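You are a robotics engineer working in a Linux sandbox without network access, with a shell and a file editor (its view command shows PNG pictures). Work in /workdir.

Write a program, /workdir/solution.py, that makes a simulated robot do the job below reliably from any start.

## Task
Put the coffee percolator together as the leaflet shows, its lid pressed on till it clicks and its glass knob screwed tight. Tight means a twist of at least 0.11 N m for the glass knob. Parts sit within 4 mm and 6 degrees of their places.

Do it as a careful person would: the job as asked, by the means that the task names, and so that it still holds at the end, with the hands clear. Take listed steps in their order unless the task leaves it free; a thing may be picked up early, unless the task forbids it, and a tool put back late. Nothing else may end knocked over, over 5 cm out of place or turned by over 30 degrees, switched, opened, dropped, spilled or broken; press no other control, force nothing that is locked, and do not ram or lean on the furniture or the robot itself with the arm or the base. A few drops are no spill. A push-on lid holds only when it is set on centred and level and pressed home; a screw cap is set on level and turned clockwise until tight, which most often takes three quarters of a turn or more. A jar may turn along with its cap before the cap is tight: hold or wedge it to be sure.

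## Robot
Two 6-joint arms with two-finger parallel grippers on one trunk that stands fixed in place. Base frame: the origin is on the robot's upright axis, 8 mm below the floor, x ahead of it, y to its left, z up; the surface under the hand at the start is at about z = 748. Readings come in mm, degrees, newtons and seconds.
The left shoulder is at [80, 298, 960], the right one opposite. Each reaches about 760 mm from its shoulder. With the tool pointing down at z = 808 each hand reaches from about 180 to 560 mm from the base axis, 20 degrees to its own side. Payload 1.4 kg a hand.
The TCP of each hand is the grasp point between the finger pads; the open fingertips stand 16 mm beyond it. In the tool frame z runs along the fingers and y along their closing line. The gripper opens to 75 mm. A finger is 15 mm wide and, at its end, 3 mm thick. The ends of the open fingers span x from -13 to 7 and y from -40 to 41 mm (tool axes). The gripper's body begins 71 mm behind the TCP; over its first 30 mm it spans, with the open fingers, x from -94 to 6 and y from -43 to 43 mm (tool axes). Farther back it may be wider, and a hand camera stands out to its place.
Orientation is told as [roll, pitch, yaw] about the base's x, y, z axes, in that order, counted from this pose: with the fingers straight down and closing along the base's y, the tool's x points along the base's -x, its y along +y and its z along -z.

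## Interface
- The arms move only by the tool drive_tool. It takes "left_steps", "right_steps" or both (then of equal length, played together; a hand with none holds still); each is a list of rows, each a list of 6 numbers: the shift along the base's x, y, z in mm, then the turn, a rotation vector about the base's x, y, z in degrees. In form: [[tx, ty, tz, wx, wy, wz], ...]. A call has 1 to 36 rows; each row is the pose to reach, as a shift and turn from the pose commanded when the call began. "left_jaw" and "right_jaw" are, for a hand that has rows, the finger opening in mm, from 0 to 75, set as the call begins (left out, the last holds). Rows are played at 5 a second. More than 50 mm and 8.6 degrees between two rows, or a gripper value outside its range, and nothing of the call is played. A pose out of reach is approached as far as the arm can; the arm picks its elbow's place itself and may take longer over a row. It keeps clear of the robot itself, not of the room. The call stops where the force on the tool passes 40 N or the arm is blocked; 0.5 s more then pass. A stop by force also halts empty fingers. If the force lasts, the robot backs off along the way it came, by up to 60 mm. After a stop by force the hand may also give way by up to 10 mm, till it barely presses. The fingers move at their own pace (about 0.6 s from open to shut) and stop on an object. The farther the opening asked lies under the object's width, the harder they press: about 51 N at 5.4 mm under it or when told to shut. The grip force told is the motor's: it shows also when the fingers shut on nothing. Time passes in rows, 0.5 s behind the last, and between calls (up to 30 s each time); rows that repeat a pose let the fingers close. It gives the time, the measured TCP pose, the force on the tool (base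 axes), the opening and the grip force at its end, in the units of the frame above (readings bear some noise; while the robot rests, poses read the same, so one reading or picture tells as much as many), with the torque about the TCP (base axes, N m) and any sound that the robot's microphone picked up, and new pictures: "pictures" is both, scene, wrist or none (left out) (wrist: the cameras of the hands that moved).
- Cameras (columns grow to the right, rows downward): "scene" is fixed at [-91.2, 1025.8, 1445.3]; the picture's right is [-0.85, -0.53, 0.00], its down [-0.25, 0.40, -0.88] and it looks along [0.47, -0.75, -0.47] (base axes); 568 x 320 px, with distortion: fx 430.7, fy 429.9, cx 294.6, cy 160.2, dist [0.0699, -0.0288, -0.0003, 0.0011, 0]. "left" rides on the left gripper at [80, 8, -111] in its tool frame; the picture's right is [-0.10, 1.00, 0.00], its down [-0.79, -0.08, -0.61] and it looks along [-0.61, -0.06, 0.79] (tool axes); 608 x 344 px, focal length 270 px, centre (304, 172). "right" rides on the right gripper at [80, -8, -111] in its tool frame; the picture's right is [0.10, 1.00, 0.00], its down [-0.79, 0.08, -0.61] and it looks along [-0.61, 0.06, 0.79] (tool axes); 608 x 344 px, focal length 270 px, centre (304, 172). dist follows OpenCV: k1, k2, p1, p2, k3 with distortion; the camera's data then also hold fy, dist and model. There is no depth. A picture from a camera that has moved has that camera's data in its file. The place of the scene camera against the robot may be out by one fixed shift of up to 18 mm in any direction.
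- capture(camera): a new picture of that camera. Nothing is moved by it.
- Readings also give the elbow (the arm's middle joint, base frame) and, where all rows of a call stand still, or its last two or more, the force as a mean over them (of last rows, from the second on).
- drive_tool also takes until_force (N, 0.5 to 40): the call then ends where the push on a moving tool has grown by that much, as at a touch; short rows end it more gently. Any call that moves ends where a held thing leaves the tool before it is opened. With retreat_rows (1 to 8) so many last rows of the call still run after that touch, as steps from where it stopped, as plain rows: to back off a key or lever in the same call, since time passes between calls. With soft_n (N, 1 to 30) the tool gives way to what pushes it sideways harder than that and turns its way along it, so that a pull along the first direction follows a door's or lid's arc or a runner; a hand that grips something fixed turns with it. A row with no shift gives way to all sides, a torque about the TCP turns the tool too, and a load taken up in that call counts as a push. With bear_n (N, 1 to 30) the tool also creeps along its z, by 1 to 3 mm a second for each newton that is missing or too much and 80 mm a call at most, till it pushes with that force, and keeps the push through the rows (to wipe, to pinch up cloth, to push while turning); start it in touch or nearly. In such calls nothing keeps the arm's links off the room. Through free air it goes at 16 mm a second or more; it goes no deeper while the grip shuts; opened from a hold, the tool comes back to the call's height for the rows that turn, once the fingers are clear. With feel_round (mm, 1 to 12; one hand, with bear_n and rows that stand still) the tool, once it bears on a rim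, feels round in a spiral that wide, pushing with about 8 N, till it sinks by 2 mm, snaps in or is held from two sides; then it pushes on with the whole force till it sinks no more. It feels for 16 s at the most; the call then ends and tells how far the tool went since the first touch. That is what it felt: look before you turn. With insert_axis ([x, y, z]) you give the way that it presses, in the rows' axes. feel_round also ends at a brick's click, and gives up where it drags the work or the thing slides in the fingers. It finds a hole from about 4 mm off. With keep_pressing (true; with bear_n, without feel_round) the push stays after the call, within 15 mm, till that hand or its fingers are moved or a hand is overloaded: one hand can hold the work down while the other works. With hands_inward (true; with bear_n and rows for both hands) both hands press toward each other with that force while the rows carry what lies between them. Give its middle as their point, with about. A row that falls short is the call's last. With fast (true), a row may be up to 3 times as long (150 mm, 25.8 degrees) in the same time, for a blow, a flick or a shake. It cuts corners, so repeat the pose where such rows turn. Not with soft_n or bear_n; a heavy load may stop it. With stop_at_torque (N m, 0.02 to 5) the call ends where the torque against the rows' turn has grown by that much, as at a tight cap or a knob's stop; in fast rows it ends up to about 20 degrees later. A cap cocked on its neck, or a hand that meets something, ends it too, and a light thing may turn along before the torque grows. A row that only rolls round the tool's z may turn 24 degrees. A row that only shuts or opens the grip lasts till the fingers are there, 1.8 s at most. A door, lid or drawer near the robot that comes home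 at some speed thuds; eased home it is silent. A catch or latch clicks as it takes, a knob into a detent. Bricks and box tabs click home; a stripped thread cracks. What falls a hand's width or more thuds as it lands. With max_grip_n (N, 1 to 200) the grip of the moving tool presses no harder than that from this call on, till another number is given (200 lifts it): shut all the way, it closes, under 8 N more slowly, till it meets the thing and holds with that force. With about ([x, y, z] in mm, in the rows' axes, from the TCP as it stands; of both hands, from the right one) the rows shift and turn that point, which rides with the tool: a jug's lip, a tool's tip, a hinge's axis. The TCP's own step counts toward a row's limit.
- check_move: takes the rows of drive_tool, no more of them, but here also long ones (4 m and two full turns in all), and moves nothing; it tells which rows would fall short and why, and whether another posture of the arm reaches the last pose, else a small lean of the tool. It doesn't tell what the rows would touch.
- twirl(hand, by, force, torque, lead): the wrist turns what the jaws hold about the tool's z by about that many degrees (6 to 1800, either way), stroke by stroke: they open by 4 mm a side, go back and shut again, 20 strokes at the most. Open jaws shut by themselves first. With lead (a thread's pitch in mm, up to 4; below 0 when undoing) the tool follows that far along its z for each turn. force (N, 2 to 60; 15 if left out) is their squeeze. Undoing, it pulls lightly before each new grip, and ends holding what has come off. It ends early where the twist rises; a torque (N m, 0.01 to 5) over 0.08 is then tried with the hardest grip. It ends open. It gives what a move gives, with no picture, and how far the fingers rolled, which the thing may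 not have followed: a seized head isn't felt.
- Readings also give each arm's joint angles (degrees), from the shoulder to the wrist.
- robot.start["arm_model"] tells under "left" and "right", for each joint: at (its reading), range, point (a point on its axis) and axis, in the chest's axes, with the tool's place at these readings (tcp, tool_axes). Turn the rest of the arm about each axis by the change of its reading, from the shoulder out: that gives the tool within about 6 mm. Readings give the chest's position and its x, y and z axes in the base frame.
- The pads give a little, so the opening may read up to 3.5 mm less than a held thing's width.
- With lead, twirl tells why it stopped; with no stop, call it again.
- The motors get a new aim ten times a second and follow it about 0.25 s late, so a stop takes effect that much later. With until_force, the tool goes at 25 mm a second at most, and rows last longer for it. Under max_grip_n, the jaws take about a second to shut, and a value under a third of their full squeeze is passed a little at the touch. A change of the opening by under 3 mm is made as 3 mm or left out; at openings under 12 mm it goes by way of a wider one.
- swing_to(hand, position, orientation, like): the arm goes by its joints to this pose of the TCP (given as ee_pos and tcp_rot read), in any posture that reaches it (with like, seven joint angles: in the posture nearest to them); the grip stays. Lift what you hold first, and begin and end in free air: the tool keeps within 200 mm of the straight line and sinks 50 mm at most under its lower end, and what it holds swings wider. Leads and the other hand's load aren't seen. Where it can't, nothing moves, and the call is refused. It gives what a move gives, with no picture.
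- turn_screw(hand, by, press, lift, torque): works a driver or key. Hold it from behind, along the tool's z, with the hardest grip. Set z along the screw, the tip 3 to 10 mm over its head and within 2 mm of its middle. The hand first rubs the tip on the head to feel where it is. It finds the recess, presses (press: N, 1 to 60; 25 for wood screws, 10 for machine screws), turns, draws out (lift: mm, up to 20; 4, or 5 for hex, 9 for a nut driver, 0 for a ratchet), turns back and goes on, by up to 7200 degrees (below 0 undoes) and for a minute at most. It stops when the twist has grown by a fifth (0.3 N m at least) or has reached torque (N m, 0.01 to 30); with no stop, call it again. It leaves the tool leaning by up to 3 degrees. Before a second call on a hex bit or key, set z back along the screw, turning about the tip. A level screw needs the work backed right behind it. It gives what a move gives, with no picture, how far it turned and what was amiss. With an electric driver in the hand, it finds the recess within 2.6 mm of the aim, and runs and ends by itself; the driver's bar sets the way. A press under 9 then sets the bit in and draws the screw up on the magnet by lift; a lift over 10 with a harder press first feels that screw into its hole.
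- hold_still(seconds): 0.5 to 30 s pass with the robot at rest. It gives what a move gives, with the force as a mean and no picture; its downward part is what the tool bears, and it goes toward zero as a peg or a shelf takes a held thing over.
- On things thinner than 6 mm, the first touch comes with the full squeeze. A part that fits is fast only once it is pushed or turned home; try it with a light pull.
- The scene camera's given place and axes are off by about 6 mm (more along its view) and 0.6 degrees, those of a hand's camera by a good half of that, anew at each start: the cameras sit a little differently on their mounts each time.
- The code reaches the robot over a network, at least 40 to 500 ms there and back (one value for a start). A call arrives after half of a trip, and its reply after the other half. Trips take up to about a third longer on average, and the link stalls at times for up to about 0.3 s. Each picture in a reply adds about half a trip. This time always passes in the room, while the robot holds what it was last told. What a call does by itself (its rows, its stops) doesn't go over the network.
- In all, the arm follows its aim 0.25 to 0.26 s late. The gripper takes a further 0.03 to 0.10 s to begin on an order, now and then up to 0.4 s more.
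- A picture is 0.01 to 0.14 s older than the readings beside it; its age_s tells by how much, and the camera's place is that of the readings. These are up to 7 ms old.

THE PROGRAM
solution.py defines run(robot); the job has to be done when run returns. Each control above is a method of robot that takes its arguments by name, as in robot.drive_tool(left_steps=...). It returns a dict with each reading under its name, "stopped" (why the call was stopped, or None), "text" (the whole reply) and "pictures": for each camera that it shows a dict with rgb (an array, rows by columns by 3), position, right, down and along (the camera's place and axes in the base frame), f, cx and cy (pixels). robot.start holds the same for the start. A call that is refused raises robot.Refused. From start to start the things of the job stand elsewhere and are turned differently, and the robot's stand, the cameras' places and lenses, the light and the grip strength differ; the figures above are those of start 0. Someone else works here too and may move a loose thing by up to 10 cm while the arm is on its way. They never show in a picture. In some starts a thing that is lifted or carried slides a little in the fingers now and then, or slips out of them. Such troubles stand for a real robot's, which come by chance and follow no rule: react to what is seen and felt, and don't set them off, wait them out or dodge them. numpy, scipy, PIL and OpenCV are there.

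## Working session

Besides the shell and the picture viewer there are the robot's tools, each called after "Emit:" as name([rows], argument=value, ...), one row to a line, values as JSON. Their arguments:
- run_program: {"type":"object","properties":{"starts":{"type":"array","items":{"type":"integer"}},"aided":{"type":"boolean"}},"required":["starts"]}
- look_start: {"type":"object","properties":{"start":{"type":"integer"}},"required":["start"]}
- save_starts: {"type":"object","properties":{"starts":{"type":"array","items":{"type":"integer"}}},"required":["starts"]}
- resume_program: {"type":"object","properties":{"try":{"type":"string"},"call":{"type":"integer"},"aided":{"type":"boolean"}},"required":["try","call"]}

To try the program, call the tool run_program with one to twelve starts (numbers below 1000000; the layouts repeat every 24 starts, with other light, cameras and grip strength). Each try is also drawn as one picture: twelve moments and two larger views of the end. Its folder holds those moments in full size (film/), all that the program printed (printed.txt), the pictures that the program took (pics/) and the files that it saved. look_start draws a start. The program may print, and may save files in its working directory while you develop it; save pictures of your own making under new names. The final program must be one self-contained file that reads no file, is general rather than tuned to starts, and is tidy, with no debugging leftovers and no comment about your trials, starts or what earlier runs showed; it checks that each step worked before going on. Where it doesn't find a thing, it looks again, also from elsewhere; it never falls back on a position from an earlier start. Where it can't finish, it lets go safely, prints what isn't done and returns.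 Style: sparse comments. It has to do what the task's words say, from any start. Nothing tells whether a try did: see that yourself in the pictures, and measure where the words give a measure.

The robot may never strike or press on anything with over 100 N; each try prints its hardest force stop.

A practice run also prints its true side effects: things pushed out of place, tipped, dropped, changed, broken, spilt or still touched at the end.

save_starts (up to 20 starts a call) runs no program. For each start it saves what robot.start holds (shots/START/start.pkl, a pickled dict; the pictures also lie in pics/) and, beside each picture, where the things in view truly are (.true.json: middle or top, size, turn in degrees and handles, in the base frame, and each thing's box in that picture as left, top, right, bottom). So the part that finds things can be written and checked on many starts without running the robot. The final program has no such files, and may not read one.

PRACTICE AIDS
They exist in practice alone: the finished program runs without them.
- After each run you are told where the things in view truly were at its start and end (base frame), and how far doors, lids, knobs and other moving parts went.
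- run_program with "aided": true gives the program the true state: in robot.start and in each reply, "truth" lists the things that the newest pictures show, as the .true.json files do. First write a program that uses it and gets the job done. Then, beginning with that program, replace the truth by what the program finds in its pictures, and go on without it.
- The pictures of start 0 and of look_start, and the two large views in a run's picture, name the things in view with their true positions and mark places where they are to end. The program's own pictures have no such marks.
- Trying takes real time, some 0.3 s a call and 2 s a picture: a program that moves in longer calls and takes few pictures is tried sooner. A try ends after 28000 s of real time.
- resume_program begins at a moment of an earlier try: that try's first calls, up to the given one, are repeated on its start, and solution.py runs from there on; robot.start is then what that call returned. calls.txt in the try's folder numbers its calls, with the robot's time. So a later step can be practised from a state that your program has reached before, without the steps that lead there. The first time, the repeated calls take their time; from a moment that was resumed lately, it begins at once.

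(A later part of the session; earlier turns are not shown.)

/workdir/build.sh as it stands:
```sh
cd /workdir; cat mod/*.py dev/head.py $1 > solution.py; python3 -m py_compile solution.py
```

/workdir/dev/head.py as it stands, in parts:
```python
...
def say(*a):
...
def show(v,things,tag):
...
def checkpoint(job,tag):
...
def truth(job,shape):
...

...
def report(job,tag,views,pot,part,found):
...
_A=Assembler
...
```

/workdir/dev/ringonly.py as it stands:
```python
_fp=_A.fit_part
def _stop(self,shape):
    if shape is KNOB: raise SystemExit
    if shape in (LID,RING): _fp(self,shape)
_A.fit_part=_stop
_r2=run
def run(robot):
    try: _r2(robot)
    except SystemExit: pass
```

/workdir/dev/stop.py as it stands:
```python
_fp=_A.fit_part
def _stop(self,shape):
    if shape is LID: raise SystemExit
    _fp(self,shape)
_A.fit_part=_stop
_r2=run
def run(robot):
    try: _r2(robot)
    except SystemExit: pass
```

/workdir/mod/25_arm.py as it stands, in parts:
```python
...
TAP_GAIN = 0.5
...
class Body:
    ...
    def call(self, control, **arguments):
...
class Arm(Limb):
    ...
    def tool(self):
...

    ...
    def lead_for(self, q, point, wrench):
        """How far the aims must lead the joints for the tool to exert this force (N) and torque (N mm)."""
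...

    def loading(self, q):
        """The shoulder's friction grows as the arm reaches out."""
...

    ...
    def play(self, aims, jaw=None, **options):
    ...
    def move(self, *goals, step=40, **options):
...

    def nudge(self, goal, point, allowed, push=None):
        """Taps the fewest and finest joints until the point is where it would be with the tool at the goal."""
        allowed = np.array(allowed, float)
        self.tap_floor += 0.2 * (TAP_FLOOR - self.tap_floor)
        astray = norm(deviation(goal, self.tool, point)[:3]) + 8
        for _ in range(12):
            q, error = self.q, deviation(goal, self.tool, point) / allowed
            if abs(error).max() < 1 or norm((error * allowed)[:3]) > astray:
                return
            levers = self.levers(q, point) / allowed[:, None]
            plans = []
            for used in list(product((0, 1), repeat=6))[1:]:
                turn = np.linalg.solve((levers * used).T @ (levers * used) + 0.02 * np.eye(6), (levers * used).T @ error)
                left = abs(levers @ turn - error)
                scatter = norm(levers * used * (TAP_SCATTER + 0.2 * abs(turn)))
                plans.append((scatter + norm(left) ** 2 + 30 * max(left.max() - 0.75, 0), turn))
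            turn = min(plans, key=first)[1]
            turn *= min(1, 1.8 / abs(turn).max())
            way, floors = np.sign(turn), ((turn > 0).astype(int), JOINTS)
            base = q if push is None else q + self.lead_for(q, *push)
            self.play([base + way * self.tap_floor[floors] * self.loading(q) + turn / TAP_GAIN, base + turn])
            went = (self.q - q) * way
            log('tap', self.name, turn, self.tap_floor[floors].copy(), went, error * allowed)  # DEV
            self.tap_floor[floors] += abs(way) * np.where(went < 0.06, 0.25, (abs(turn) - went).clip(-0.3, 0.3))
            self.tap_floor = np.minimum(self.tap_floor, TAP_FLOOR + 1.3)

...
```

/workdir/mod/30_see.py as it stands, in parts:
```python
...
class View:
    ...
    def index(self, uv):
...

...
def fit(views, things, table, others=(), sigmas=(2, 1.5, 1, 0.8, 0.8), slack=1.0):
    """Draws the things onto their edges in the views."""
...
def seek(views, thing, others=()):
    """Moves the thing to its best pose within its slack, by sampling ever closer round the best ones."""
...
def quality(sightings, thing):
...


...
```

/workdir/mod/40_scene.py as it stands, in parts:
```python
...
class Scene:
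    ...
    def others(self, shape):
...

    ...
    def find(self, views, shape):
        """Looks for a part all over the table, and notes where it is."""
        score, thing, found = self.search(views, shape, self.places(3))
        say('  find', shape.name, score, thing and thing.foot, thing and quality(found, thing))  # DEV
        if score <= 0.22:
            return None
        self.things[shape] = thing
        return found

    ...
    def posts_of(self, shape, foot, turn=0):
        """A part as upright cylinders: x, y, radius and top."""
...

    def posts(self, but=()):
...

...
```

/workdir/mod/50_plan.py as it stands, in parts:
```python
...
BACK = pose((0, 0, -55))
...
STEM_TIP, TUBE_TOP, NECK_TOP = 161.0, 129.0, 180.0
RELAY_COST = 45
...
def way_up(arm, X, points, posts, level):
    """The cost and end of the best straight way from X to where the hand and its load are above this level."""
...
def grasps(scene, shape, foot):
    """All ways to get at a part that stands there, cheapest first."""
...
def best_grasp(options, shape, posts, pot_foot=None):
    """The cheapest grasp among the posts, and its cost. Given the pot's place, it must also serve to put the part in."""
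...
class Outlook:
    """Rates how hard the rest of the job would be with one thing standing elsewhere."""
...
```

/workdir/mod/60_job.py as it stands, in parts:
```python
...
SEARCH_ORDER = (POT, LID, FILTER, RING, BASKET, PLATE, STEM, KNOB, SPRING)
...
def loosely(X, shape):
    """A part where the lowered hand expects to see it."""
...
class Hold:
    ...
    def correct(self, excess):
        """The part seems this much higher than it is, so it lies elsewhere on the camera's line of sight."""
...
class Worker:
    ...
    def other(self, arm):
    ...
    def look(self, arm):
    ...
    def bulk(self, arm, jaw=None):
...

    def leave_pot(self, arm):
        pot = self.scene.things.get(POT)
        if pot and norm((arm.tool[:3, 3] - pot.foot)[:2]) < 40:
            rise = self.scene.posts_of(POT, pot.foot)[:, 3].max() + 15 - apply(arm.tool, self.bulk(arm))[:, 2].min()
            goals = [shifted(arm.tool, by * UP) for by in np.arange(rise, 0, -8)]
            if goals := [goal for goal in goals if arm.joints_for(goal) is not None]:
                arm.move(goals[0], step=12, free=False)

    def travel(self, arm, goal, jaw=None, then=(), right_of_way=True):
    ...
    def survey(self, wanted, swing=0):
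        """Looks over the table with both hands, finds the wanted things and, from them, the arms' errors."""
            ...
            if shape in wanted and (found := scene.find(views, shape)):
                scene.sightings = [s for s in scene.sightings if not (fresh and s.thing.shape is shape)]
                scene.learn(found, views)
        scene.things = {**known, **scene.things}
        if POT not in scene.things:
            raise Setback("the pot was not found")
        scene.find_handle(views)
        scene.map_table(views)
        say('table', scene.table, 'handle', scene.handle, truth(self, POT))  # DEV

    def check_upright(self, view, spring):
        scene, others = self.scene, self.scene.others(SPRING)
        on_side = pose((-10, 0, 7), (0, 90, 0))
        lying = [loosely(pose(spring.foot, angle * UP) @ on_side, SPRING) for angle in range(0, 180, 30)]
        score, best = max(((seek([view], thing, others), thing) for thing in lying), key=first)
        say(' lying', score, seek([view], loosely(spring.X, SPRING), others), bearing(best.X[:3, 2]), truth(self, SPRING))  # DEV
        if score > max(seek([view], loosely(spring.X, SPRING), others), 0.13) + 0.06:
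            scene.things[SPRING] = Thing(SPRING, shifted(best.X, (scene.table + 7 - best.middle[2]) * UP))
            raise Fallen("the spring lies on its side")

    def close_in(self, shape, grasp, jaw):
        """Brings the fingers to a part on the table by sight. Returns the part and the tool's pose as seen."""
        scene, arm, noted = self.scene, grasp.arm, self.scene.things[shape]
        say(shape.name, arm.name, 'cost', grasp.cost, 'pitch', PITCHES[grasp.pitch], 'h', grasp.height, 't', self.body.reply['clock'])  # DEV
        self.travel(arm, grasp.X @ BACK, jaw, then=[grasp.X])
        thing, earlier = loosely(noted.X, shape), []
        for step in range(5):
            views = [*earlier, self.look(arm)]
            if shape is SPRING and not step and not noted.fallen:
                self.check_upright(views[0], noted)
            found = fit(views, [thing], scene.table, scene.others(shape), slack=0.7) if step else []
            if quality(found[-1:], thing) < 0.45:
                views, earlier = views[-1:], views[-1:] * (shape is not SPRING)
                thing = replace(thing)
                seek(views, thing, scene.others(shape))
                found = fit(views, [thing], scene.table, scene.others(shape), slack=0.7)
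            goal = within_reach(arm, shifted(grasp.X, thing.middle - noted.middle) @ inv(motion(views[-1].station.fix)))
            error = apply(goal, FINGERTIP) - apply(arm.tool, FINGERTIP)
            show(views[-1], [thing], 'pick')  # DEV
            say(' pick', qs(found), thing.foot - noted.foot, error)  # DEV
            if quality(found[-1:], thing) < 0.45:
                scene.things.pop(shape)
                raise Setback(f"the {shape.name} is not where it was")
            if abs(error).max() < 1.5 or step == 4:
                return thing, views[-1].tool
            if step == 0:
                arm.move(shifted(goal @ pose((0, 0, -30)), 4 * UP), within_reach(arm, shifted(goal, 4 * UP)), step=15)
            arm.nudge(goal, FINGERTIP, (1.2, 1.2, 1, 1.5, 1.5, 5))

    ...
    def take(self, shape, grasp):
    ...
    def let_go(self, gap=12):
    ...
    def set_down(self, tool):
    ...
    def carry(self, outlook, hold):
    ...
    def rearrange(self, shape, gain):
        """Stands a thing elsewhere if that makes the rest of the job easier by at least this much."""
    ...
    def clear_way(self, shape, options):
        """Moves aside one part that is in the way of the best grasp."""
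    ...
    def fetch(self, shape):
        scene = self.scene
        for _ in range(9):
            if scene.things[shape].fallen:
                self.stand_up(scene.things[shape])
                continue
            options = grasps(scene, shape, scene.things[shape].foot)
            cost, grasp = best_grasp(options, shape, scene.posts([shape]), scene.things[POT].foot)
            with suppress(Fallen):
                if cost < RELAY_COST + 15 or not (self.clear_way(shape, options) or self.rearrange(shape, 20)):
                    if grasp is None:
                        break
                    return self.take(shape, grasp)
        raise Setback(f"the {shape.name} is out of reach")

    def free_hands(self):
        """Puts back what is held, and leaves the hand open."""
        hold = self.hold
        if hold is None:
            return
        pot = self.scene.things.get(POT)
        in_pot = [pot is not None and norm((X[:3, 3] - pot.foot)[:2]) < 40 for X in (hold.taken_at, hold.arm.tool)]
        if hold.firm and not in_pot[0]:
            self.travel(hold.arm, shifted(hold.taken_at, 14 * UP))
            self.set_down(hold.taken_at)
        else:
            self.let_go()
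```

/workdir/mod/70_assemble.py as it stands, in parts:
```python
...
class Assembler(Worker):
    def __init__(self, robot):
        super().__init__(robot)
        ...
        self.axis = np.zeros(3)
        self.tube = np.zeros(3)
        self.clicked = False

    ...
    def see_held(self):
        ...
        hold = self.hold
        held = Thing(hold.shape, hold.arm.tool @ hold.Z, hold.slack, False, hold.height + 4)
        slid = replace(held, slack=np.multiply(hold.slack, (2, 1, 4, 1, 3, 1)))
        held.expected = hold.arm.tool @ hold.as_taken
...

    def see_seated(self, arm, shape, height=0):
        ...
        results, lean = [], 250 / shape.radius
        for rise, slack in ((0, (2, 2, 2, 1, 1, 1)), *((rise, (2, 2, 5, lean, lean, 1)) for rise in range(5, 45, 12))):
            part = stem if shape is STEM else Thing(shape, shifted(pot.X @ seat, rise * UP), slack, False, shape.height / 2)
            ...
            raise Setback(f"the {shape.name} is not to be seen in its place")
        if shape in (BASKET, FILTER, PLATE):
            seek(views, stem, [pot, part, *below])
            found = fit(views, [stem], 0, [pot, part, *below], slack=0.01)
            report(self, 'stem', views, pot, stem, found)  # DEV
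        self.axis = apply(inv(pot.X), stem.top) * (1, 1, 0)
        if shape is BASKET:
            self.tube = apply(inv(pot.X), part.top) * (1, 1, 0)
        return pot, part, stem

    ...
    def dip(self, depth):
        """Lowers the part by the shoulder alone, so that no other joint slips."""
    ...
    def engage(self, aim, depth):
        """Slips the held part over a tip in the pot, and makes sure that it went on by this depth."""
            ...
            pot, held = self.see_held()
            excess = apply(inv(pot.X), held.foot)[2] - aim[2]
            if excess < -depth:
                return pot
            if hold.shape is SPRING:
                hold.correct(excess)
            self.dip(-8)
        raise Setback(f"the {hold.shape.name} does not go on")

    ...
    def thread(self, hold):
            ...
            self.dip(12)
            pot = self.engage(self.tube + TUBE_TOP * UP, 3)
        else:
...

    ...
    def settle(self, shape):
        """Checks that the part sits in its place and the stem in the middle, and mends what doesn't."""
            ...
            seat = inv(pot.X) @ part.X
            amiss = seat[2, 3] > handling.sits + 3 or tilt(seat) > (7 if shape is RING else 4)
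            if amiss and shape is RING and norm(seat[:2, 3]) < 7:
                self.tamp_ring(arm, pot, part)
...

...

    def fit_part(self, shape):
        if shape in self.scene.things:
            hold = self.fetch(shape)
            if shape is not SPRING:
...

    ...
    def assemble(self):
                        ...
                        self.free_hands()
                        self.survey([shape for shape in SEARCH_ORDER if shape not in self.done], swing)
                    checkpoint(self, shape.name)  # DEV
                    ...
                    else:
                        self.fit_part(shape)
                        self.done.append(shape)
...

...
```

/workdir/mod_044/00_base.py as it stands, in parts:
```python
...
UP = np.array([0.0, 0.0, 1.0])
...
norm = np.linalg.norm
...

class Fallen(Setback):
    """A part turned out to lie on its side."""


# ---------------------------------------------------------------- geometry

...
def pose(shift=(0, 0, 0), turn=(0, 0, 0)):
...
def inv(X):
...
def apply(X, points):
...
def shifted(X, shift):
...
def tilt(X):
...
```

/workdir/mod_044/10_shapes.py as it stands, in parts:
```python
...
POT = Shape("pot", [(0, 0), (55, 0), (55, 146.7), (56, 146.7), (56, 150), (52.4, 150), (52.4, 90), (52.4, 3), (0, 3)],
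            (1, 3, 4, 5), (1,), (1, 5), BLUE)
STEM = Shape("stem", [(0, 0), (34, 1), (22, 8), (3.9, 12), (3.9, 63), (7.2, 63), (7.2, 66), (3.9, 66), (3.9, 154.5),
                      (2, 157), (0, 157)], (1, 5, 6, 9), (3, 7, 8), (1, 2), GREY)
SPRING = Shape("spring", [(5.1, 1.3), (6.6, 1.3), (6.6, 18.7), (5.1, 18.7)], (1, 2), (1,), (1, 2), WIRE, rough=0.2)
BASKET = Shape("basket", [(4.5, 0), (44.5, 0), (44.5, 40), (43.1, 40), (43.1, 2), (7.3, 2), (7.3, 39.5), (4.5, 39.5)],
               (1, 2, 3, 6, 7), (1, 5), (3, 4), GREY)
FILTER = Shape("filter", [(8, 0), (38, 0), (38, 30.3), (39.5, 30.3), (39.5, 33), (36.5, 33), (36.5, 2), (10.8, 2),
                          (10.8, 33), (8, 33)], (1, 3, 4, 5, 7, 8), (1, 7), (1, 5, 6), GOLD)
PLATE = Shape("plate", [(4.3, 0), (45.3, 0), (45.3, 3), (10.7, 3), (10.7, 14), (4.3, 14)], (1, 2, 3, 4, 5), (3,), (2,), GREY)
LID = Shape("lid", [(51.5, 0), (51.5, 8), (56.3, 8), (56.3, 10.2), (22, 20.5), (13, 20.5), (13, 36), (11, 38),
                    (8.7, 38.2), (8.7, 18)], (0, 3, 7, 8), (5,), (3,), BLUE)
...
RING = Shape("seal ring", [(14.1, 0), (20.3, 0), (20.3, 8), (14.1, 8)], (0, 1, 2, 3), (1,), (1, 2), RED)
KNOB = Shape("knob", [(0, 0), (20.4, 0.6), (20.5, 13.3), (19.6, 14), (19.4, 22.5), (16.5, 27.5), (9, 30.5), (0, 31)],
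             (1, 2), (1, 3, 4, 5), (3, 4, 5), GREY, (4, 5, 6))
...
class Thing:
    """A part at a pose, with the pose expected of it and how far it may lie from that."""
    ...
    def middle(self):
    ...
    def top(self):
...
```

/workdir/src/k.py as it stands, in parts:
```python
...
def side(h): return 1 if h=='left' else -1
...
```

```bash
cd /workdir; cat > dev/b.py <<'E'
from dev.ed import sub
sub('25','def nudge(self, goal, point, allowed, push=None):','def nudge(self, goal, point, allowed):')
sub('25','''            base = q if push is None else q + self.lead_for(q, *push)
            self.play([base + way * self.tap_floor[floors] * self.loading(q) + turn / TAP_GAIN, base + turn])
''','''            self.play([q + way * self.tap_floor[floors] * self.loading(q) + turn / TAP_GAIN, q + turn])
''')
sub('00','''class Fallen(Setback):
    """A part turned out to lie on its side."""


''','')
sub('40','if score <= 0.22:','if score <= (0.1 if shape is SPRING else 0.22):')
s=open('mod/60_job.py').read()
a=s.index('    def check_upright');b=s.index('    def close_in')
s=s[:a]+'''    def inspect_spring(self):
        """Looks at the spring closely from two sides, to tell whether it stands or lies."""
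        scene, spring, views = self.scene, self.scene.things[SPRING], []
        options = grasps(scene, SPRING, spring.foot)
        while len(views) < 2 and (grasp := best_grasp(options, SPRING, scene.posts([SPRING]))[1]):
            self.travel(grasp.arm, grasp.X @ BACK, 50)
            views.append(self.look(grasp.arm))
            options = [other for other in options if abs(other.X[:3, 1] @ grasp.X[:3, 1]) < 0.8]
        on_side = pose((-SPRING.height / 2, 0, SPRING.radius), (0, 90, 0))
        guesses = []
        for X in (spring.X, *(pose(spring.foot, angle * UP) @ on_side for angle in range(0, 180, 30))):
            things = [loosely(X, SPRING) for _ in views]
            guesses.append((sum(seek([view], thing, scene.others(SPRING)) for view, thing in zip(views, things)), things))
        seen = max(guesses, key=first)[1]
        [show(v, [t], 'inspect') for v, t in zip(views, seen)]; say(' inspect', np.array([g[0] for g in guesses]), truth(self, SPRING))  # DEV
        if seen and seen[0].fallen:
            scene.things[SPRING] = Thing(SPRING, shifted(seen[0].X, (scene.table + SPRING.radius - seen[0].middle[2]) * UP))

'''+s[b:]
open('mod/60_job.py','w').write(s)
sub('60','''truth(self, POT))  # DEV
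''','''truth(self, POT))  # DEV
        if not fresh and scene.things.get(SPRING) is not known.get(SPRING):
            self.inspect_spring()
''')
sub('60','''            if shape is SPRING and not step and not noted.fallen:
                self.check_upright(views[0], noted)
            found = fit(views, [thing], scene.table, scene.others(shape), slack=0.7) if step else []
            if quality(found[-1:], thing) < 0.45:
                views, earlier = views[-1:], views[-1:] * (shape is not SPRING)
                thing = replace(thing)
''','''            found = fit(views, [thing], scene.table, scene.others(shape), slack=0.7) if earlier else []
            if quality(found[-1:], thing) < 0.45:
                views = views[-1:]
                thing, earlier = (loosely(noted.X, shape), []) if shape is SPRING else (replace(thing), views)
''')
sub('60','''            with suppress(Fallen):
                if cost < RELAY_COST + 15 or not (self.clear_way(shape, options) or self.rearrange(shape, 20)):
                    if grasp is None:
                        break
                    return self.take(shape, grasp)
''','''            if cost < RELAY_COST + 15 or not (self.clear_way(shape, options) or self.rearrange(shape, 20)):
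                if grasp is None:
                    break
                return self.take(shape, grasp)
''')
sub('60','''        """Puts back what is held, and leaves the hand open."""
        hold = self.hold
        if hold is None:
            return
        pot = self.scene.things.get(POT)
        in_pot = [pot is not None and norm((X[:3, 3] - pot.foot)[:2]) < 40 for X in (hold.taken_at, hold.arm.tool)]
        if hold.firm and not in_pot[0]:
            self.travel(hold.arm, shifted(hold.taken_at, 14 * UP))
            self.set_down(hold.taken_at)
        else:
            self.let_go()
''','''        """Sets down what is held, and leaves the hand open."""
        hold = self.hold
        if hold is None:
            return
        if hold.firm and not self.at_pot(hold.taken_at):
            self.travel(hold.arm, shifted(hold.taken_at, 14 * UP))
            self.set_down(hold.taken_at)
        elif hold.firm and hold.arm.tool[2, 3] > hold.taken_at[2, 3] + 12:
            self.leave_pot(hold.arm)
            self.carry(Outlook(self.scene, hold.shape), hold)
        else:
            self.let_go()
''')
sub('60','''    def leave_pot(self, arm):
        pot = self.scene.things.get(POT)
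        if pot and norm((arm.tool[:3, 3] - pot.foot)[:2]) < 40:
            rise = self.scene.posts_of(POT, pot.foot)[:, 3].max() + 15 - apply(arm.tool, self.bulk(arm))[:, 2].min()
''','''    def at_pot(self, X):
        return POT in self.scene.things and norm((X[:3, 3] - self.scene.things[POT].foot)[:2]) < 40

    def leave_pot(self, arm):
        if self.at_pot(arm.tool):
            rise = self.scene.table + self.scene.crown_top + 16 - apply(arm.tool, self.bulk(arm))[:, 2].min()
''')
# assembler
sub('70','''        self.tube = np.zeros(3)
''','')
sub('70','self.engage(self.tube + TUBE_TOP','self.engage(self.axis + TUBE_TOP')
sub('70','''        held = Thing(hold.shape, hold.arm.tool @ hold.Z, hold.slack, False, hold.height + 4)
''','''        guess = hold.as_taken if hold.shape is SPRING else hold.Z
        held = Thing(hold.shape, hold.arm.tool @ guess, hold.slack, False, hold.height + 4)
''')
sub('70','(2, 2, 5, lean, lean, 1)','(4, 4, 5, lean, lean, 1)')
sub('70','''        if shape in (BASKET, FILTER, PLATE):
            seek(views, stem, [pot, part, *below])
            found = fit(views, [stem], 0, [pot, part, *below], slack=0.01)
            report(self, 'stem', views, pot, stem, found)  # DEV
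        self.axis = apply(inv(pot.X), stem.top) * (1, 1, 0)
        if shape is BASKET:
            self.tube = apply(inv(pot.X), part.top) * (1, 1, 0)
''','''        if shape is FILTER:
            seek(views, stem, [pot, part, *below])
            found = fit(views, [stem], 0, [pot, part, *below], slack=0.01)
            report(self, 'stem', views, pot, stem, found)  # DEV
        elif shape in (BASKET, PLATE) and part.top[2] < stem.top[2]:
            stem.X = shifted(stem.X, (part.top - stem.top) * (1, 1, 0))
        self.axis = apply(inv(pot.X), stem.top) * (1, 1, 0)
''')
sub('70','''            excess = apply(inv(pot.X), held.foot)[2] - aim[2]
            if excess < -depth:
                return pot
            if hold.shape is SPRING:
                hold.correct(excess)
            self.dip(-8)
''','''            offset = apply(inv(pot.X), held.foot) - aim
            if offset[2] < -depth and norm(offset[:2] - (shift @ axes)[:2]) < 6:
                return pot
            if hold.shape is SPRING and offset[2] > -depth:
                hold.correct(offset[2])
            self.dip(min(offset[2], 0) - 8)
''')
sub('70','''            amiss = seat[2, 3] > handling.sits + 3 or tilt(seat) > (7 if shape is RING else 4)
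''','''            amiss = any(np.greater((seat[2, 3] - handling.sits, tilt(seat)), (3, 7) if shape is RING else (5.5, 4)))
''')
sub('70','''    def fit_part(self, shape):
        if shape in self.scene.things:
''','''    def fit_part(self, shape, again):
        if shape in self.scene.things:
            if again and self.done:
                self.settle(self.done[-1])
''')
sub('70','self.fit_part(shape)','self.fit_part(shape, attempt > 0)')
sub('70','self.survey([shape for shape in SEARCH_ORDER if shape not in self.done], swing)','self.survey(set(SEARCH_ORDER) - set(self.done) - (self.fetched & {SPRING}), swing)')
E
python3 -m dev.b; sed -i 's/def _stop(self,shape)/def _stop(self,shape,again)/; s/_fp(self,shape)/_fp(self,shape,again)/' dev/stop.py dev/ringonly.py; sh build.sh
for d in runs/029* runs/03[0-9]* runs/04[0-7]*; do if [ -f $d/printed.txt ]; then echo "$(basename $d): $(grep -h 'Setback\|assembled\|Not fitted' $d/printed.txt | sed 's/Setback: the//' | uniq | tr '\n' ';' | cut -c1-150)"; fi; done
```

```text
029_start22:  lid is not where it was; fingers missed the seal ring;The percolator is assembled.;
029_start5:  spring is not where it was;The percolator is assembled.;
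029_start8: Setback: stopped in row 5 (left hand): the held thing left the tool; the commanded pose is now the measured one;Setback: a pose was out of reach;The p
030_start8: 
031_start16:  filter is not where it was; plate is out of reach;Not fitted: plate, lid, seal ring, knob;
031_start20: Setback: a pose was not reached;Setback: stopped in row 9 (left hand): the arm was blocked (arm near the other arm); the commanded pose is now the mea
031_start3: Setback: a pose was not reached;Setback: a move was refused (it found no way there; nothing moved);Not fitted: filter, plate, lid, seal ring, knob;
031_start4:  pot is not where it was; stem is out of reach;Not fitted: stem, spring, basket, filter, plate, lid, seal ring, knob;
031_start59: Setback: stopped in row 2 (left hand): the force on the tool passed its limit at 58 N (the readings are from after the stop); the commanded pose is no
031_start61: Setback: a pose was not reached;Not fitted: filter, plate, lid, seal ring, knob;
031_start64: Setback: stopped in row 4 (left hand): the held thing left the tool; the commanded pose is now the measured one; seal ring is not to be seen in its pl
031_start69: Setback: a pose is out of reach; spring is not where it was;Not fitted: spring, basket, filter, plate, lid, seal ring, knob;
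032_start8: 
033_start64:  pot is not where it was;Setback: a pose is out of reach;Not fitted: knob;
034_start64: The percolator is assembled.;
035_start16:  plate did not end up where it was put;Not fitted: plate, lid, seal ring, knob;
035_start20: The percolator is assembled.;
035_start22: The percolator is assembled.;
035_start3: Setback: stopped in row 6 (right hand): the held thing left the tool; the commanded pose is now the measured one;Setback: a move was refused (row 1 st
035_start4:  knob is out of reach;Setback: stopped in row 3 (right hand): the force on the tool passed its limit at 45 N (the readings are from after the stop); t
035_start59:  spring is not where it was; filter is not where it was;The percolator is assembled.;
035_start61:  spring is not where it was;The percolator is assembled.;
035_start69: Setback: stopped in row 1 (right hand): the held thing left the tool; the commanded pose is now the measured one; spring is not where it was; basket i
036_start4: 
037_start16:  plate did not end up where it was put;Not fitted: plate, lid, seal ring, knob;
038_start10:  plate is not where it was;The percolator is assembled.;
038_start11:  spring is not where it was; seal ring has slipped;The percolator is assembled.;
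038_start12: Setback: a pose was not reached; spring is not where it was; basket has slipped;Setback: a pose is out of reach; fingers missed the basket; basket is 
038_start14: Setback: a pose was not reached;The percolator is assembled.;
038_start3: The percolator is assembled.;
038_start4: Setback: stopped in row 9 (right hand): the held thing left the tool; the commanded pose is now the measured one; spring is not where it was; fingers 
038_start59: Setback: a move was refused (row 1 steps farther than a row can; nothing moved); fingers missed the spring;Setback: a pose is out of reach;Setback: st
038_start69: Setback: stopped in row 7 (left hand): the held thing left the tool; the commanded pose is now the measured one; filter is not where it was;Setback: s
039_start4: Setback: a pose is out of reach;The percolator is assembled.;
040_start12:  seal ring does not sit right;The percolator is assembled.;
040_start17:  seal ring is not where it was; seal ring has slipped;The percolator is assembled.;
040_start18:  basket is not where it was;The percolator is assembled.;
040_start19: Setback: stopped in row 5 (right hand): the held thing left the tool; the commanded pose is now the measured one;The percolator is assembled.;
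040_start23:  seal ring does not sit right;The percolator is assembled.;
040_start59: Setback: stopped in row 2 (left hand): the force on the tool passed its limit at 40 N (the readings are from after the stop); the commanded pose is no
040_start6:  basket has slipped;Setback: stopped in row 6 (left hand): the held thing left the tool; the commanded pose is now the measured one;The percolator is 
040_start7: The percolator is assembled.;
041_start23: 
042_start59: 
043_start16: 
044_start240: The percolator is assembled.;
044_start241: Setback: stopped in row 5 (left hand): the held thing left the tool; the commanded pose is now the measured one; seal ring does not sit right;Not fitt
044_start242:  pot is not where it was;The percolator is assembled.;
044_start243:  plate does not go on; plate is not to be seen in its place;Not fitted: plate, lid, seal ring, knob;
044_start244:  knob is not where it was;The percolator is assembled.;
044_start245:  pot is not where it was;The percolator is assembled.;
044_start246:  spring is not where it was;The percolator is assembled.;
044_start247: The percolator is assembled.;
044_start248: The percolator is assembled.;
044_start249:  spring was not found;Not fitted: spring, basket, filter, plate, lid, seal ring, knob;
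044_start250: The percolator is assembled.;
044_start251: The percolator is assembled.;
046_start241:  seal ring has slipped; seal ring is not where it was; seal ring is not to be seen in its place;Not fitted: seal ring, knob;
046_start243: The percolator is assembled.;
046_start249:  filter is out of reach;Not fitted: filter, plate, lid, seal ring, knob;
046_start253: The percolator is assembled.;
046_start254: Setback: a pose is out of reach; spring is not where it was; spring was not found; spring is not where it was;Not fitted: spring, basket, filter, plat
046_start255:  lid is not where it was;The percolator is assembled.;
046_start260: The percolator is assembled.;
046_start261:  pot is not where it was; basket is not to be seen in its place;Not fitted: basket, filter, plate, lid, seal ring, knob;
046_start417:  seal ring is not where it was;The percolator is assembled.;
047_start12: 
047_start17: 
047_start23: 
047_start241: 
```

```bash
cd /workdir
cat > dev/drop.py <<'E'
def _asm(self):
    self.survey(SEARCH_ORDER)
    sc=self.scene
    rng=np.random.default_rng(int(abs(self.body.robot.start['left_ee_pos'][0])*10))
    for shape in (STEM,KNOB,BASKET,FILTER,PLATE,LID,RING,SPRING):
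        try:
            if shape not in sc.things: continue
            t=sc.things[shape]
            g=best_grasp(grasps(sc,shape,t.foot),shape,sc.posts([shape]))[1]
            if g is None or g.pull is not None: continue
            h=self.take(shape,g);arm=h.arm
            H=rng.uniform(60,190)
            arm.move(way_up(arm,arm.tool,self.bulk(arm),sc.posts(),sc.table+H)[1])
            self.let_go(6)
            sc.things[shape]=t
            self.body.call('hold_still',seconds=1)
            show(self.look(arm),[],'drop')
            self.body.call('capture',camera='scene')
            say('DROP',shape.name,H,t.foot,truth(self,shape))
        except Setback as e:
            say('SETBACK',e)
            self.free_hands()
    checkpoint(self,'dropped')
    self.survey(SEARCH_ORDER)
    checkpoint(self,'surveyed')
_A.assemble=_asm
E
sh build.sh dev/drop.py
```

```text
(no output)
```

Emit:
run_program(starts=[0,1,2,5,7,8,10,11], aided=true)

```text
start 0: the program ran to its end; ended at 326 s after 180 calls; force stops 0; side effects: none; picture: runs/048_start0/film.png
truly, at the start (base frame, mm): percolator pot middle [516.0, 197.0, 823.0], turned 87.0 degrees; pump stem middle [650.0, 265.0, 826.0], turned -135.0 degrees; stem spring middle [445.0, 356.0, 758.0], turned 36.0 degrees; coffee basket middle [665.0, -7.0, 768.0], turned 87.0 degrees; mesh filter middle [353.0, 350.0, 764.0], turned -1.0 degrees; spreader plate middle [641.0, -140.0, 755.0], turned 65.0 degrees; seal ring middle [449.0, -15.0, 752.0], turned -97.0 degrees; percolator lid middle [466.0, -188.0, 767.0], turned 129.0 degrees; glass knob middle [376.0, -59.0, 763.0], turned -144.0 degrees; rubber grommet middle [449.0, -403.0, 754.0], turned -86.0 degrees; rubber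 grommet middle [453.0, -455.0, 754.0], turned -86.0 degrees; large burner cap middle [533.0, -386.0, 752.0], turned -86.0 degrees; burner thumb nut middle [458.0, -512.0, 754.0], turned -86.0 degrees; large flame ring middle [535.0, -475.0, 752.0], turned -86.0 degrees; drip bowl middle [658.0, -372.0, 754.0], turned -86.0 degrees; large burner head middle [542.0, -563.0, 759.0], turned -86.0 degrees
truly, at the end (base frame, mm): percolator pot middle [516.0, 197.0, 823.0], turned 87.0 degrees; pump stem middle [708.0, 243.0, 811.0], turned -114.0 degrees; stem spring middle [440.0, 354.0, 758.0], turned 27.0 degrees; coffee basket middle [636.0, -18.0, 768.0], turned 91.0 degrees; mesh filter middle [353.0, 350.0, 764.0], turned -1.0 degrees; spreader plate middle [637.0, -141.0, 755.0], turned 66.0 degrees; seal ring middle [448.0, -17.0, 752.0], turned -88.0 degrees; percolator lid middle [466.0, -187.0, 767.0], turned 130.0 degrees; glass knob middle [370.0, -62.0, 763.0], turned -144.0 degrees; cover thumb nut middle [356.0, 511.0, 754.0], turned -86.0 degrees; rubber grommet middle [449.0, -403.0, 754.0], turned -86.0 degrees; rubber grommet middle [453.0, -455.0, 754.0], turned -86.0 degrees; cover thumb nut middle [351.0, 586.0, 754.0], turned -86.0 degrees; burner thumb nut middle [458.0, -512.0, 754.0], turned -86.0 degrees; panel cover middle [535.0, 469.0, 779.0], turned 4.0 degrees; large burner cap middle [533.0, -386.0, 752.0], turned -86.0 degrees
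Not fitted: stem, spring, basket, filter, plate, lid, seal ring, knob

start 1: the program ran to its end; ended at 309 s after 189 calls; force stops 0; side effects: none; picture: runs/048_start1/film.png
truly, at the start (base frame, mm): percolator pot middle [616.0, 92.0, 821.0], turned -77.0 degrees; pump stem middle [465.0, 58.0, 824.0], turned 141.0 degrees; stem spring middle [374.0, 140.0, 756.0], turned 149.0 degrees; coffee basket middle [509.0, 265.0, 766.0], turned 166.0 degrees; mesh filter middle [362.0, 267.0, 762.0], turned 157.0 degrees; spreader plate middle [620.0, -122.0, 753.0], turned 90.0 degrees; seal ring middle [428.0, 157.0, 750.0], turned 121.0 degrees; percolator lid middle [442.0, -160.0, 765.0], turned -169.0 degrees; glass knob middle [363.0, 51.0, 761.0], turned -9.0 degrees; cover thumb nut middle [370.0, 484.0, 752.0], turned -88.0 degrees; panel cover middle [547.0, 436.0, 777.0], turned 2.0 degrees; cover thumb nut middle [367.0, 559.0, 752.0], turned -88.0 degrees
truly, at the end (base frame, mm): percolator pot middle [616.0, 92.0, 821.0], turned -77.0 degrees; pump stem middle [461.0, 49.0, 824.0], turned 140.0 degrees; stem spring middle [370.0, 141.0, 756.0], turned 149.0 degrees; coffee basket middle [503.0, 265.0, 766.0], turned 165.0 degrees; mesh filter middle [358.0, 267.0, 762.0], turned 152.0 degrees; spreader plate middle [621.0, -122.0, 753.0], turned 88.0 degrees; seal ring middle [428.0, 155.0, 750.0], turned 128.0 degrees; percolator lid middle [460.0, -153.0, 765.0], turned -169.0 degrees; glass knob middle [381.0, 35.0, 761.0], turned 114.0 degrees; cover thumb nut middle [370.0, 484.0, 752.0], turned -88.0 degrees; rubber grommet middle [431.0, -433.0, 752.0], turned -88.0 degrees; rubber grommet middle [433.0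, -485.0, 752.0], turned -88.0 degrees; cover thumb nut middle [367.0, 559.0, 752.0], turned -88.0 degrees; burner thumb nut middle [436.0, -542.0, 752.0], turned -88.0 degrees; large burner cap middle [516.0, -418.0, 750.0], turned -88.0 degrees; panel cover middle [547.0, 436.0, 777.0], turned 2.0 degrees
Not fitted: stem, spring, basket, filter, plate, lid, seal ring, knob

start 2: the program ran to its end; ended at 308 s after 168 calls; force stops 0; side effects: none; picture: runs/048_start2/film.png
truly, at the start (base frame, mm): percolator pot middle [585.0, 31.0, 820.0], turned 9.0 degrees; pump stem middle [652.0, 197.0, 823.0], turned -23.0 degrees; stem spring middle [384.0, -170.0, 755.0], turned -76.0 degrees; coffee basket middle [452.0, 301.0, 765.0], turned -12.0 degrees; mesh filter middle [424.0, 112.0, 762.0], turned -176.0 degrees; spreader plate middle [636.0, -101.0, 752.0], turned -85.0 degrees; seal ring middle [474.0, 201.0, 749.0], turned -93.0 degrees; percolator lid middle [492.0, -122.0, 764.0], turned -83.0 degrees; glass knob middle [446.0, 6.0, 761.0], turned 10.0 degrees; rubber grommet middle [473.0, -428.0, 751.0], turned -87.0 degrees; rubber grommet middle [476.0, -480.0, 751.0], turned -87.0 degrees; burner thumb nut middle [478.0, -537.0, 751.0], turned -87.0 degrees; large burner cap middle [558.0, -413.0, 749.0], turned -87.0 degrees; large flame ring middle [557.0, -502.0, 749.0], turned -87.0 degrees; large burner head middle [561.0, -590.0, 756.0], turned -87.0 degrees; cover thumb nut middle [407.0, 488.0, 751.0], turned -87.0 degrees
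truly, at the end (base frame, mm): percolator pot middle [585.0, 31.0, 820.0], turned 9.0 degrees; pump stem middle [548.0, 216.0, 823.0], turned -22.0 degrees; stem spring middle [379.0, -173.0, 755.0], turned -76.0 degrees; coffee basket middle [447.0, 301.0, 765.0], turned -12.0 degrees; mesh filter middle [408.0, 123.0, 762.0], turned -177.0 degrees; spreader plate middle [629.0, -179.0, 752.0], turned -85.0 degrees; seal ring middle [475.0, 199.0, 749.0], turned -81.0 degrees; percolator lid middle [527.0, -109.0, 764.0], turned -83.0 degrees; glass knob middle [445.0, 5.0, 761.0], turned 10.0 degrees; cover thumb nut middle [407.0, 488.0, 751.0], turned -87.0 degrees; rubber grommet middle [473.0, -428.0, 751.0], turned -87.0 degrees; rubber grommet middle [476.0, -480.0, 751.0], turned -87.0 degrees; cover thumb nut middle [403.0, 563.0, 751.0], turned -87.0 degrees; burner thumb nut middle [478.0, -537.0, 751.0], turned -87.0 degrees; large burner cap middle [558.0, -413.0, 749.0], turned -87.0 degrees; panel cover middle [584.0, 441.0, 776.0], turned 3.0 degrees
Not fitted: stem, spring, basket, filter, plate, lid, seal ring, knob

start 5: the program ran to its end; ended at 266 s after 164 calls; force stops 0; side effects: none; picture: runs/048_start5/film.png
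truly, at the start (base frame, mm): percolator pot middle [495.0, -147.0, 818.0], turned -8.0 degrees; pump stem middle [703.0, 98.0, 821.0], turned 156.0 degrees; stem spring middle [417.0, 129.0, 753.0], turned -104.0 degrees; coffee basket middle [547.0, 7.0, 763.0], turned 127.0 degrees; mesh filter middle [528.0, 150.0, 759.0], turned 86.0 degrees; spreader plate middle [693.0, -213.0, 750.0], turned 164.0 degrees; seal ring middle [702.0, -111.0, 747.0], turned 89.0 degrees; percolator lid middle [534.0, -307.0, 762.0], turned 76.0 degrees; glass knob middle [378.0, -344.0, 758.0], turned -150.0 degrees; cover thumb nut middle [459.0, 407.0, 749.0], turned -94.0 degrees; cover thumb nut middle [453.0, 332.0, 749.0], turned -94.0 degrees; spares holder middle [479.0, 606.0, 752.0], turned -94.0 degrees; fuse panel middle [635.0, 483.0, 794.0], turned -94.0 degrees; panel cover middle [623.0, 264.0, 774.0], turned -4.0 degrees
truly, at the end (base frame, mm): percolator pot middle [495.0, -147.0, 818.0], turned -8.0 degrees; pump stem middle [729.0, -56.0, 761.0], turned 60.0 degrees; stem spring middle [412.0, 131.0, 753.0], turned -103.0 degrees; coffee basket middle [490.0, 40.0, 763.0], turned 127.0 degrees; mesh filter middle [526.0, 150.0, 759.0], turned 86.0 degrees; spreader plate middle [629.0, -217.0, 750.0], turned 164.0 degrees; seal ring middle [702.0, -111.0, 747.0], turned 89.0 degrees; percolator lid middle [534.0, -307.0, 762.0], turned 77.0 degrees; glass knob middle [379.0, -342.0, 758.0], turned -150.0 degrees; cover thumb nut middle [453.0, 332.0, 749.0], turned -94.0 degrees; rubber grommet middle [408.0, -586.0, 749.0], turned -94.0 degrees; rubber grommet middle [404.0, -638.0, 749.0], turned -94.0 degrees; large burner cap middle [493.0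, -581.0, 747.0], turned -94.0 degrees; panel cover middle [623.0, 264.0, 774.0], turned -4.0 degrees; burner thumb nut middle [399.0, -695.0, 749.0], turned -94.0 degrees; fuse panel middle [635.0, 483.0, 794.0], turned -94.0 degrees
Not fitted: stem, spring, basket, filter, plate, lid, seal ring, knob

start 7: the program ran to its end; ended at 293 s after 183 calls; force stops 0; side effects: none; picture: runs/048_start7/film.png
truly, at the start (base frame, mm): percolator pot middle [559.0, 49.0, 821.0], turned 4.0 degrees; pump stem middle [628.0, 299.0, 824.0], turned -54.0 degrees; stem spring middle [349.0, 106.0, 756.0], turned -129.0 degrees; coffee basket middle [505.0, 238.0, 766.0], turned 117.0 degrees; mesh filter middle [357.0, 322.0, 762.0], turned 77.0 degrees; spreader plate middle [638.0, -91.0, 753.0], turned -84.0 degrees; seal ring middle [298.0, 199.0, 750.0], turned -98.0 degrees; percolator lid middle [483.0, -127.0, 765.0], turned 117.0 degrees; glass knob middle [391.0, 41.0, 761.0], turned 84.0 degrees; rubber grommet middle [444.0, -420.0, 752.0], turned -87.0 degrees; large burner cap middle [528.0, -404.0, 750.0], turned -87.0 degrees; rubber grommet middle [447.0, -472.0, 752.0], turned -87.0 degrees; burner thumb nut middle [450.0, -529.0, 752.0], turned -87.0 degrees; large flame ring middle [528.0, -493.0, 750.0], turned -87.0 degrees; drip bowl middle [652.0, -392.0, 752.0], turned -87.0 degrees; large burner head middle [533.0, -581.0, 757.0], turned -87.0 degrees
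truly, at the end (base frame, mm): percolator pot middle [559.0, 49.0, 821.0], turned 4.0 degrees; pump stem middle [581.0, 150.0, 764.0], turned 133.0 degrees; stem spring middle [347.0, 106.0, 756.0], turned -129.0 degrees; coffee basket middle [510.0, 238.0, 766.0], turned 103.0 degrees; mesh filter middle [376.0, 327.0, 762.0], turned 72.0 degrees; spreader plate middle [615.0, -101.0, 753.0], turned -83.0 degrees; seal ring middle [301.0, 151.0, 750.0], turned 97.0 degrees; percolator lid middle [487.0, -123.0, 765.0], turned 117.0 degrees; glass knob middle [390.0, 46.0, 761.0], turned 84.0 degrees; rubber grommet middle [444.0, -420.0, 752.0], turned -87.0 degrees; rubber grommet middle [447.0, -472.0, 752.0], turned -87.0 degrees; burner thumb nut middle [450.0, -529.0, 752.0], turned -87.0 degrees; large burner cap middle [528.0, -404.0, 750.0], turned -87.0 degrees; panel cover middle [544.0, 451.0, 777.0], turned 3.0 degrees; large flame ring middle [528.0, -493.0, 750.0], turned -87.0 degrees; large burner head middle [533.0, -581.0, 757.0], turned -87.0 degrees
Not fitted: stem, spring, basket, filter, plate, lid, seal ring, knob

start 8: the program ran to its end; ended at 299 s after 176 calls; force stops 0; side effects: none; picture: runs/048_start8/film.png
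truly, at the start (base frame, mm): percolator pot middle [609.0, 73.0, 810.0], turned 8.0 degrees; pump stem middle [650.0, 308.0, 813.0], turned 147.0 degrees; stem spring middle [603.0, 181.0, 745.0], turned -1.0 degrees; coffee basket middle [465.0, 257.0, 755.0], turned -85.0 degrees; mesh filter middle [336.0, 222.0, 751.0], turned -120.0 degrees; spreader plate middle [610.0, -95.0, 742.0], turned -108.0 degrees; seal ring middle [328.0, 19.0, 739.0], turned 153.0 degrees; percolator lid middle [450.0, -207.0, 754.0], turned 79.0 degrees; glass knob middle [363.0, 131.0, 750.0], turned 2.0 degrees; cover thumb nut middle [363.0, 506.0, 741.0], turned -88.0 degrees; panel cover middle [539.0, 456.0, 766.0], turned 2.0 degrees; cover thumb nut middle [360.0, 581.0, 741.0], turned -88.0 degrees
truly, at the end (base frame, mm): percolator pot middle [609.0, 73.0, 810.0], turned 8.0 degrees; pump stem middle [553.0, 302.0, 813.0], turned 147.0 degrees; stem spring middle [419.0, 143.0, 742.0], turned -79.0 degrees; coffee basket middle [449.0, 264.0, 755.0], turned -85.0 degrees; mesh filter middle [333.0, 221.0, 751.0], turned -120.0 degrees; spreader plate middle [583.0, -105.0, 742.0], turned -104.0 degrees; seal ring middle [328.0, 23.0, 739.0], turned 148.0 degrees; percolator lid middle [418.0, -215.0, 754.0], turned 79.0 degrees; glass knob middle [341.0, 138.0, 750.0], turned 1.0 degrees; rubber grommet middle [417.0, -412.0, 741.0], turned -88.0 degrees; rubber grommet middle [418.0, -464.0, 741.0], turned -88.0 degrees; burner thumb nut middle [420.0, -521.0, 741.0], turned -88.0 degrees; large burner cap middle [501.0, -398.0, 739.0], turned -88.0 degrees; panel cover middle [539.0, 456.0, 766.0], turned 2.0 degrees; large flame ring middle [499.0, -487.0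, 739.0], turned -88.0 degrees; large burner head middle [502.0, -575.0, 746.0], turned -88.0 degrees
Not fitted: stem, spring, basket, filter, plate, lid, seal ring, knob

start 10: the program ran to its end; ended at 272 s after 180 calls; force stops 0; side effects: none; picture: runs/048_start10/film.png
truly, at the start (base frame, mm): percolator pot middle [534.0, 40.0, 819.0], turned 99.0 degrees; pump stem middle [670.0, 37.0, 822.0], turned -23.0 degrees; stem spring middle [409.0, 131.0, 754.0], turned -167.0 degrees; coffee basket middle [472.0, 245.0, 764.0], turned -76.0 degrees; mesh filter middle [346.0, 296.0, 760.0], turned -156.0 degrees; spreader plate middle [629.0, -115.0, 751.0], turned -89.0 degrees; seal ring middle [397.0, 51.0, 748.0], turned 153.0 degrees; percolator lid middle [479.0, -168.0, 763.0], turned 140.0 degrees; glass knob middle [355.0, 146.0, 759.0], turned 91.0 degrees; rubber grommet middle [488.0, -458.0, 750.0], turned -83.0 degrees; large burner cap middle [571.0, -438.0, 748.0], turned -83.0 degrees; rubber grommet middle [494.0, -510.0, 750.0], turned -83.0 degrees; burner thumb nut middle [500.0, -567.0, 750.0], turned -83.0 degrees; large flame ring middle [576.0, -527.0, 748.0], turned -83.0 degrees; cover thumb nut middle [358.0, 451.0, 750.0], turned -83.0 degrees; drip bowl middle [694.0, -418.0, 750.0], turned -83.0 degrees
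truly, at the end (base frame, mm): percolator pot middle [534.0, 40.0, 819.0], turned 99.0 degrees; pump stem middle [746.0, -44.0, 762.0], turned -168.0 degrees; stem spring middle [402.0, 133.0, 754.0], turned -168.0 degrees; coffee basket middle [478.0, 245.0, 764.0], turned -76.0 degrees; mesh filter middle [341.0, 297.0, 760.0], turned -156.0 degrees; spreader plate middle [572.0, -131.0, 751.0], turned -91.0 degrees; seal ring middle [395.0, 53.0, 748.0], turned 149.0 degrees; percolator lid middle [482.0, -169.0, 763.0], turned 141.0 degrees; glass knob middle [344.0, 160.0, 759.0], turned 90.0 degrees; rubber grommet middle [488.0, -458.0, 750.0], turned -83.0 degrees; panel cover middle [538.0, 417.0, 775.0], turned 7.0 degrees; rubber grommet middle [494.0, -510.0, 750.0], turned -83.0 degrees; large burner cap middle [571.0, -438.0, 748.0], turned -83.0 degrees; burner thumb nut middle [500.0, -567.0, 750.0], turned -83.0 degrees; large flame ring middle [576.0, -527.0, 748.0], turned -83.0 degrees; fuse panel middle [508.0, 635.0, 795.0], turned -83.0 degrees
Not fitted: stem, spring, basket, filter, plate, lid, seal ring, knob

start 11: the program ran to its end; ended at 356 s after 189 calls; force stops 0; side effects: none; picture: runs/048_start11/film.png
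truly, at the start (base frame, mm): percolator pot middle [593.0, -104.0, 811.0], turned 171.0 degrees; pump stem middle [403.0, -86.0, 815.0], turned 65.0 degrees; stem spring middle [703.0, 70.0, 746.0], turned 68.0 degrees; coffee basket middle [533.0, 46.0, 757.0], turned -108.0 degrees; mesh filter middle [379.0, 105.0, 753.0], turned 27.0 degrees; spreader plate middle [667.0, -264.0, 743.0], turned 127.0 degrees; seal ring middle [523.0, -293.0, 740.0], turned -107.0 degrees; percolator lid middle [377.0, -282.0, 755.0], turned 88.0 degrees; glass knob middle [390.0, -175.0, 752.0], turned 77.0 degrees; cover thumb nut middle [374.0, 291.0, 742.0], turned -88.0 degrees; panel cover middle [550.0, 242.0, 768.0], turned 2.0 degrees; cover thumb nut middle [371.0, 366.0, 742.0], turned -88.0 degrees
truly, at the end (base frame, mm): percolator pot middle [593.0, -104.0, 811.0], turned 171.0 degrees; pump stem middle [298.0, -159.0, 745.0], turned 164.0 degrees; stem spring middle [676.0, 80.0, 746.0], turned 68.0 degrees; coffee basket middle [572.0, 64.0, 757.0], turned -108.0 degrees; mesh filter middle [373.0, 110.0, 753.0], turned 27.0 degrees; spreader plate middle [589.0, -263.0, 743.0], turned 113.0 degrees; seal ring middle [565.0, -226.0, 743.0], turned -95.0 degrees; percolator lid middle [378.0, -282.0, 755.0], turned 88.0 degrees; glass knob middle [376.0, -182.0, 752.0], turned 76.0 degrees; panel cover middle [561.0, 240.0, 768.0], turned 2.0 degrees; rubber grommet middle [429.0, -626.0, 743.0], turned -88.0 degrees; large burner cap middle [514.0, -612.0, 740.0], turned -88.0 degrees; rubber grommet middle [431.0, -678.0, 743.0], turned -88.0 degrees
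Not fitted: stem, spring, basket, filter, plate, lid, seal ring, knob
```

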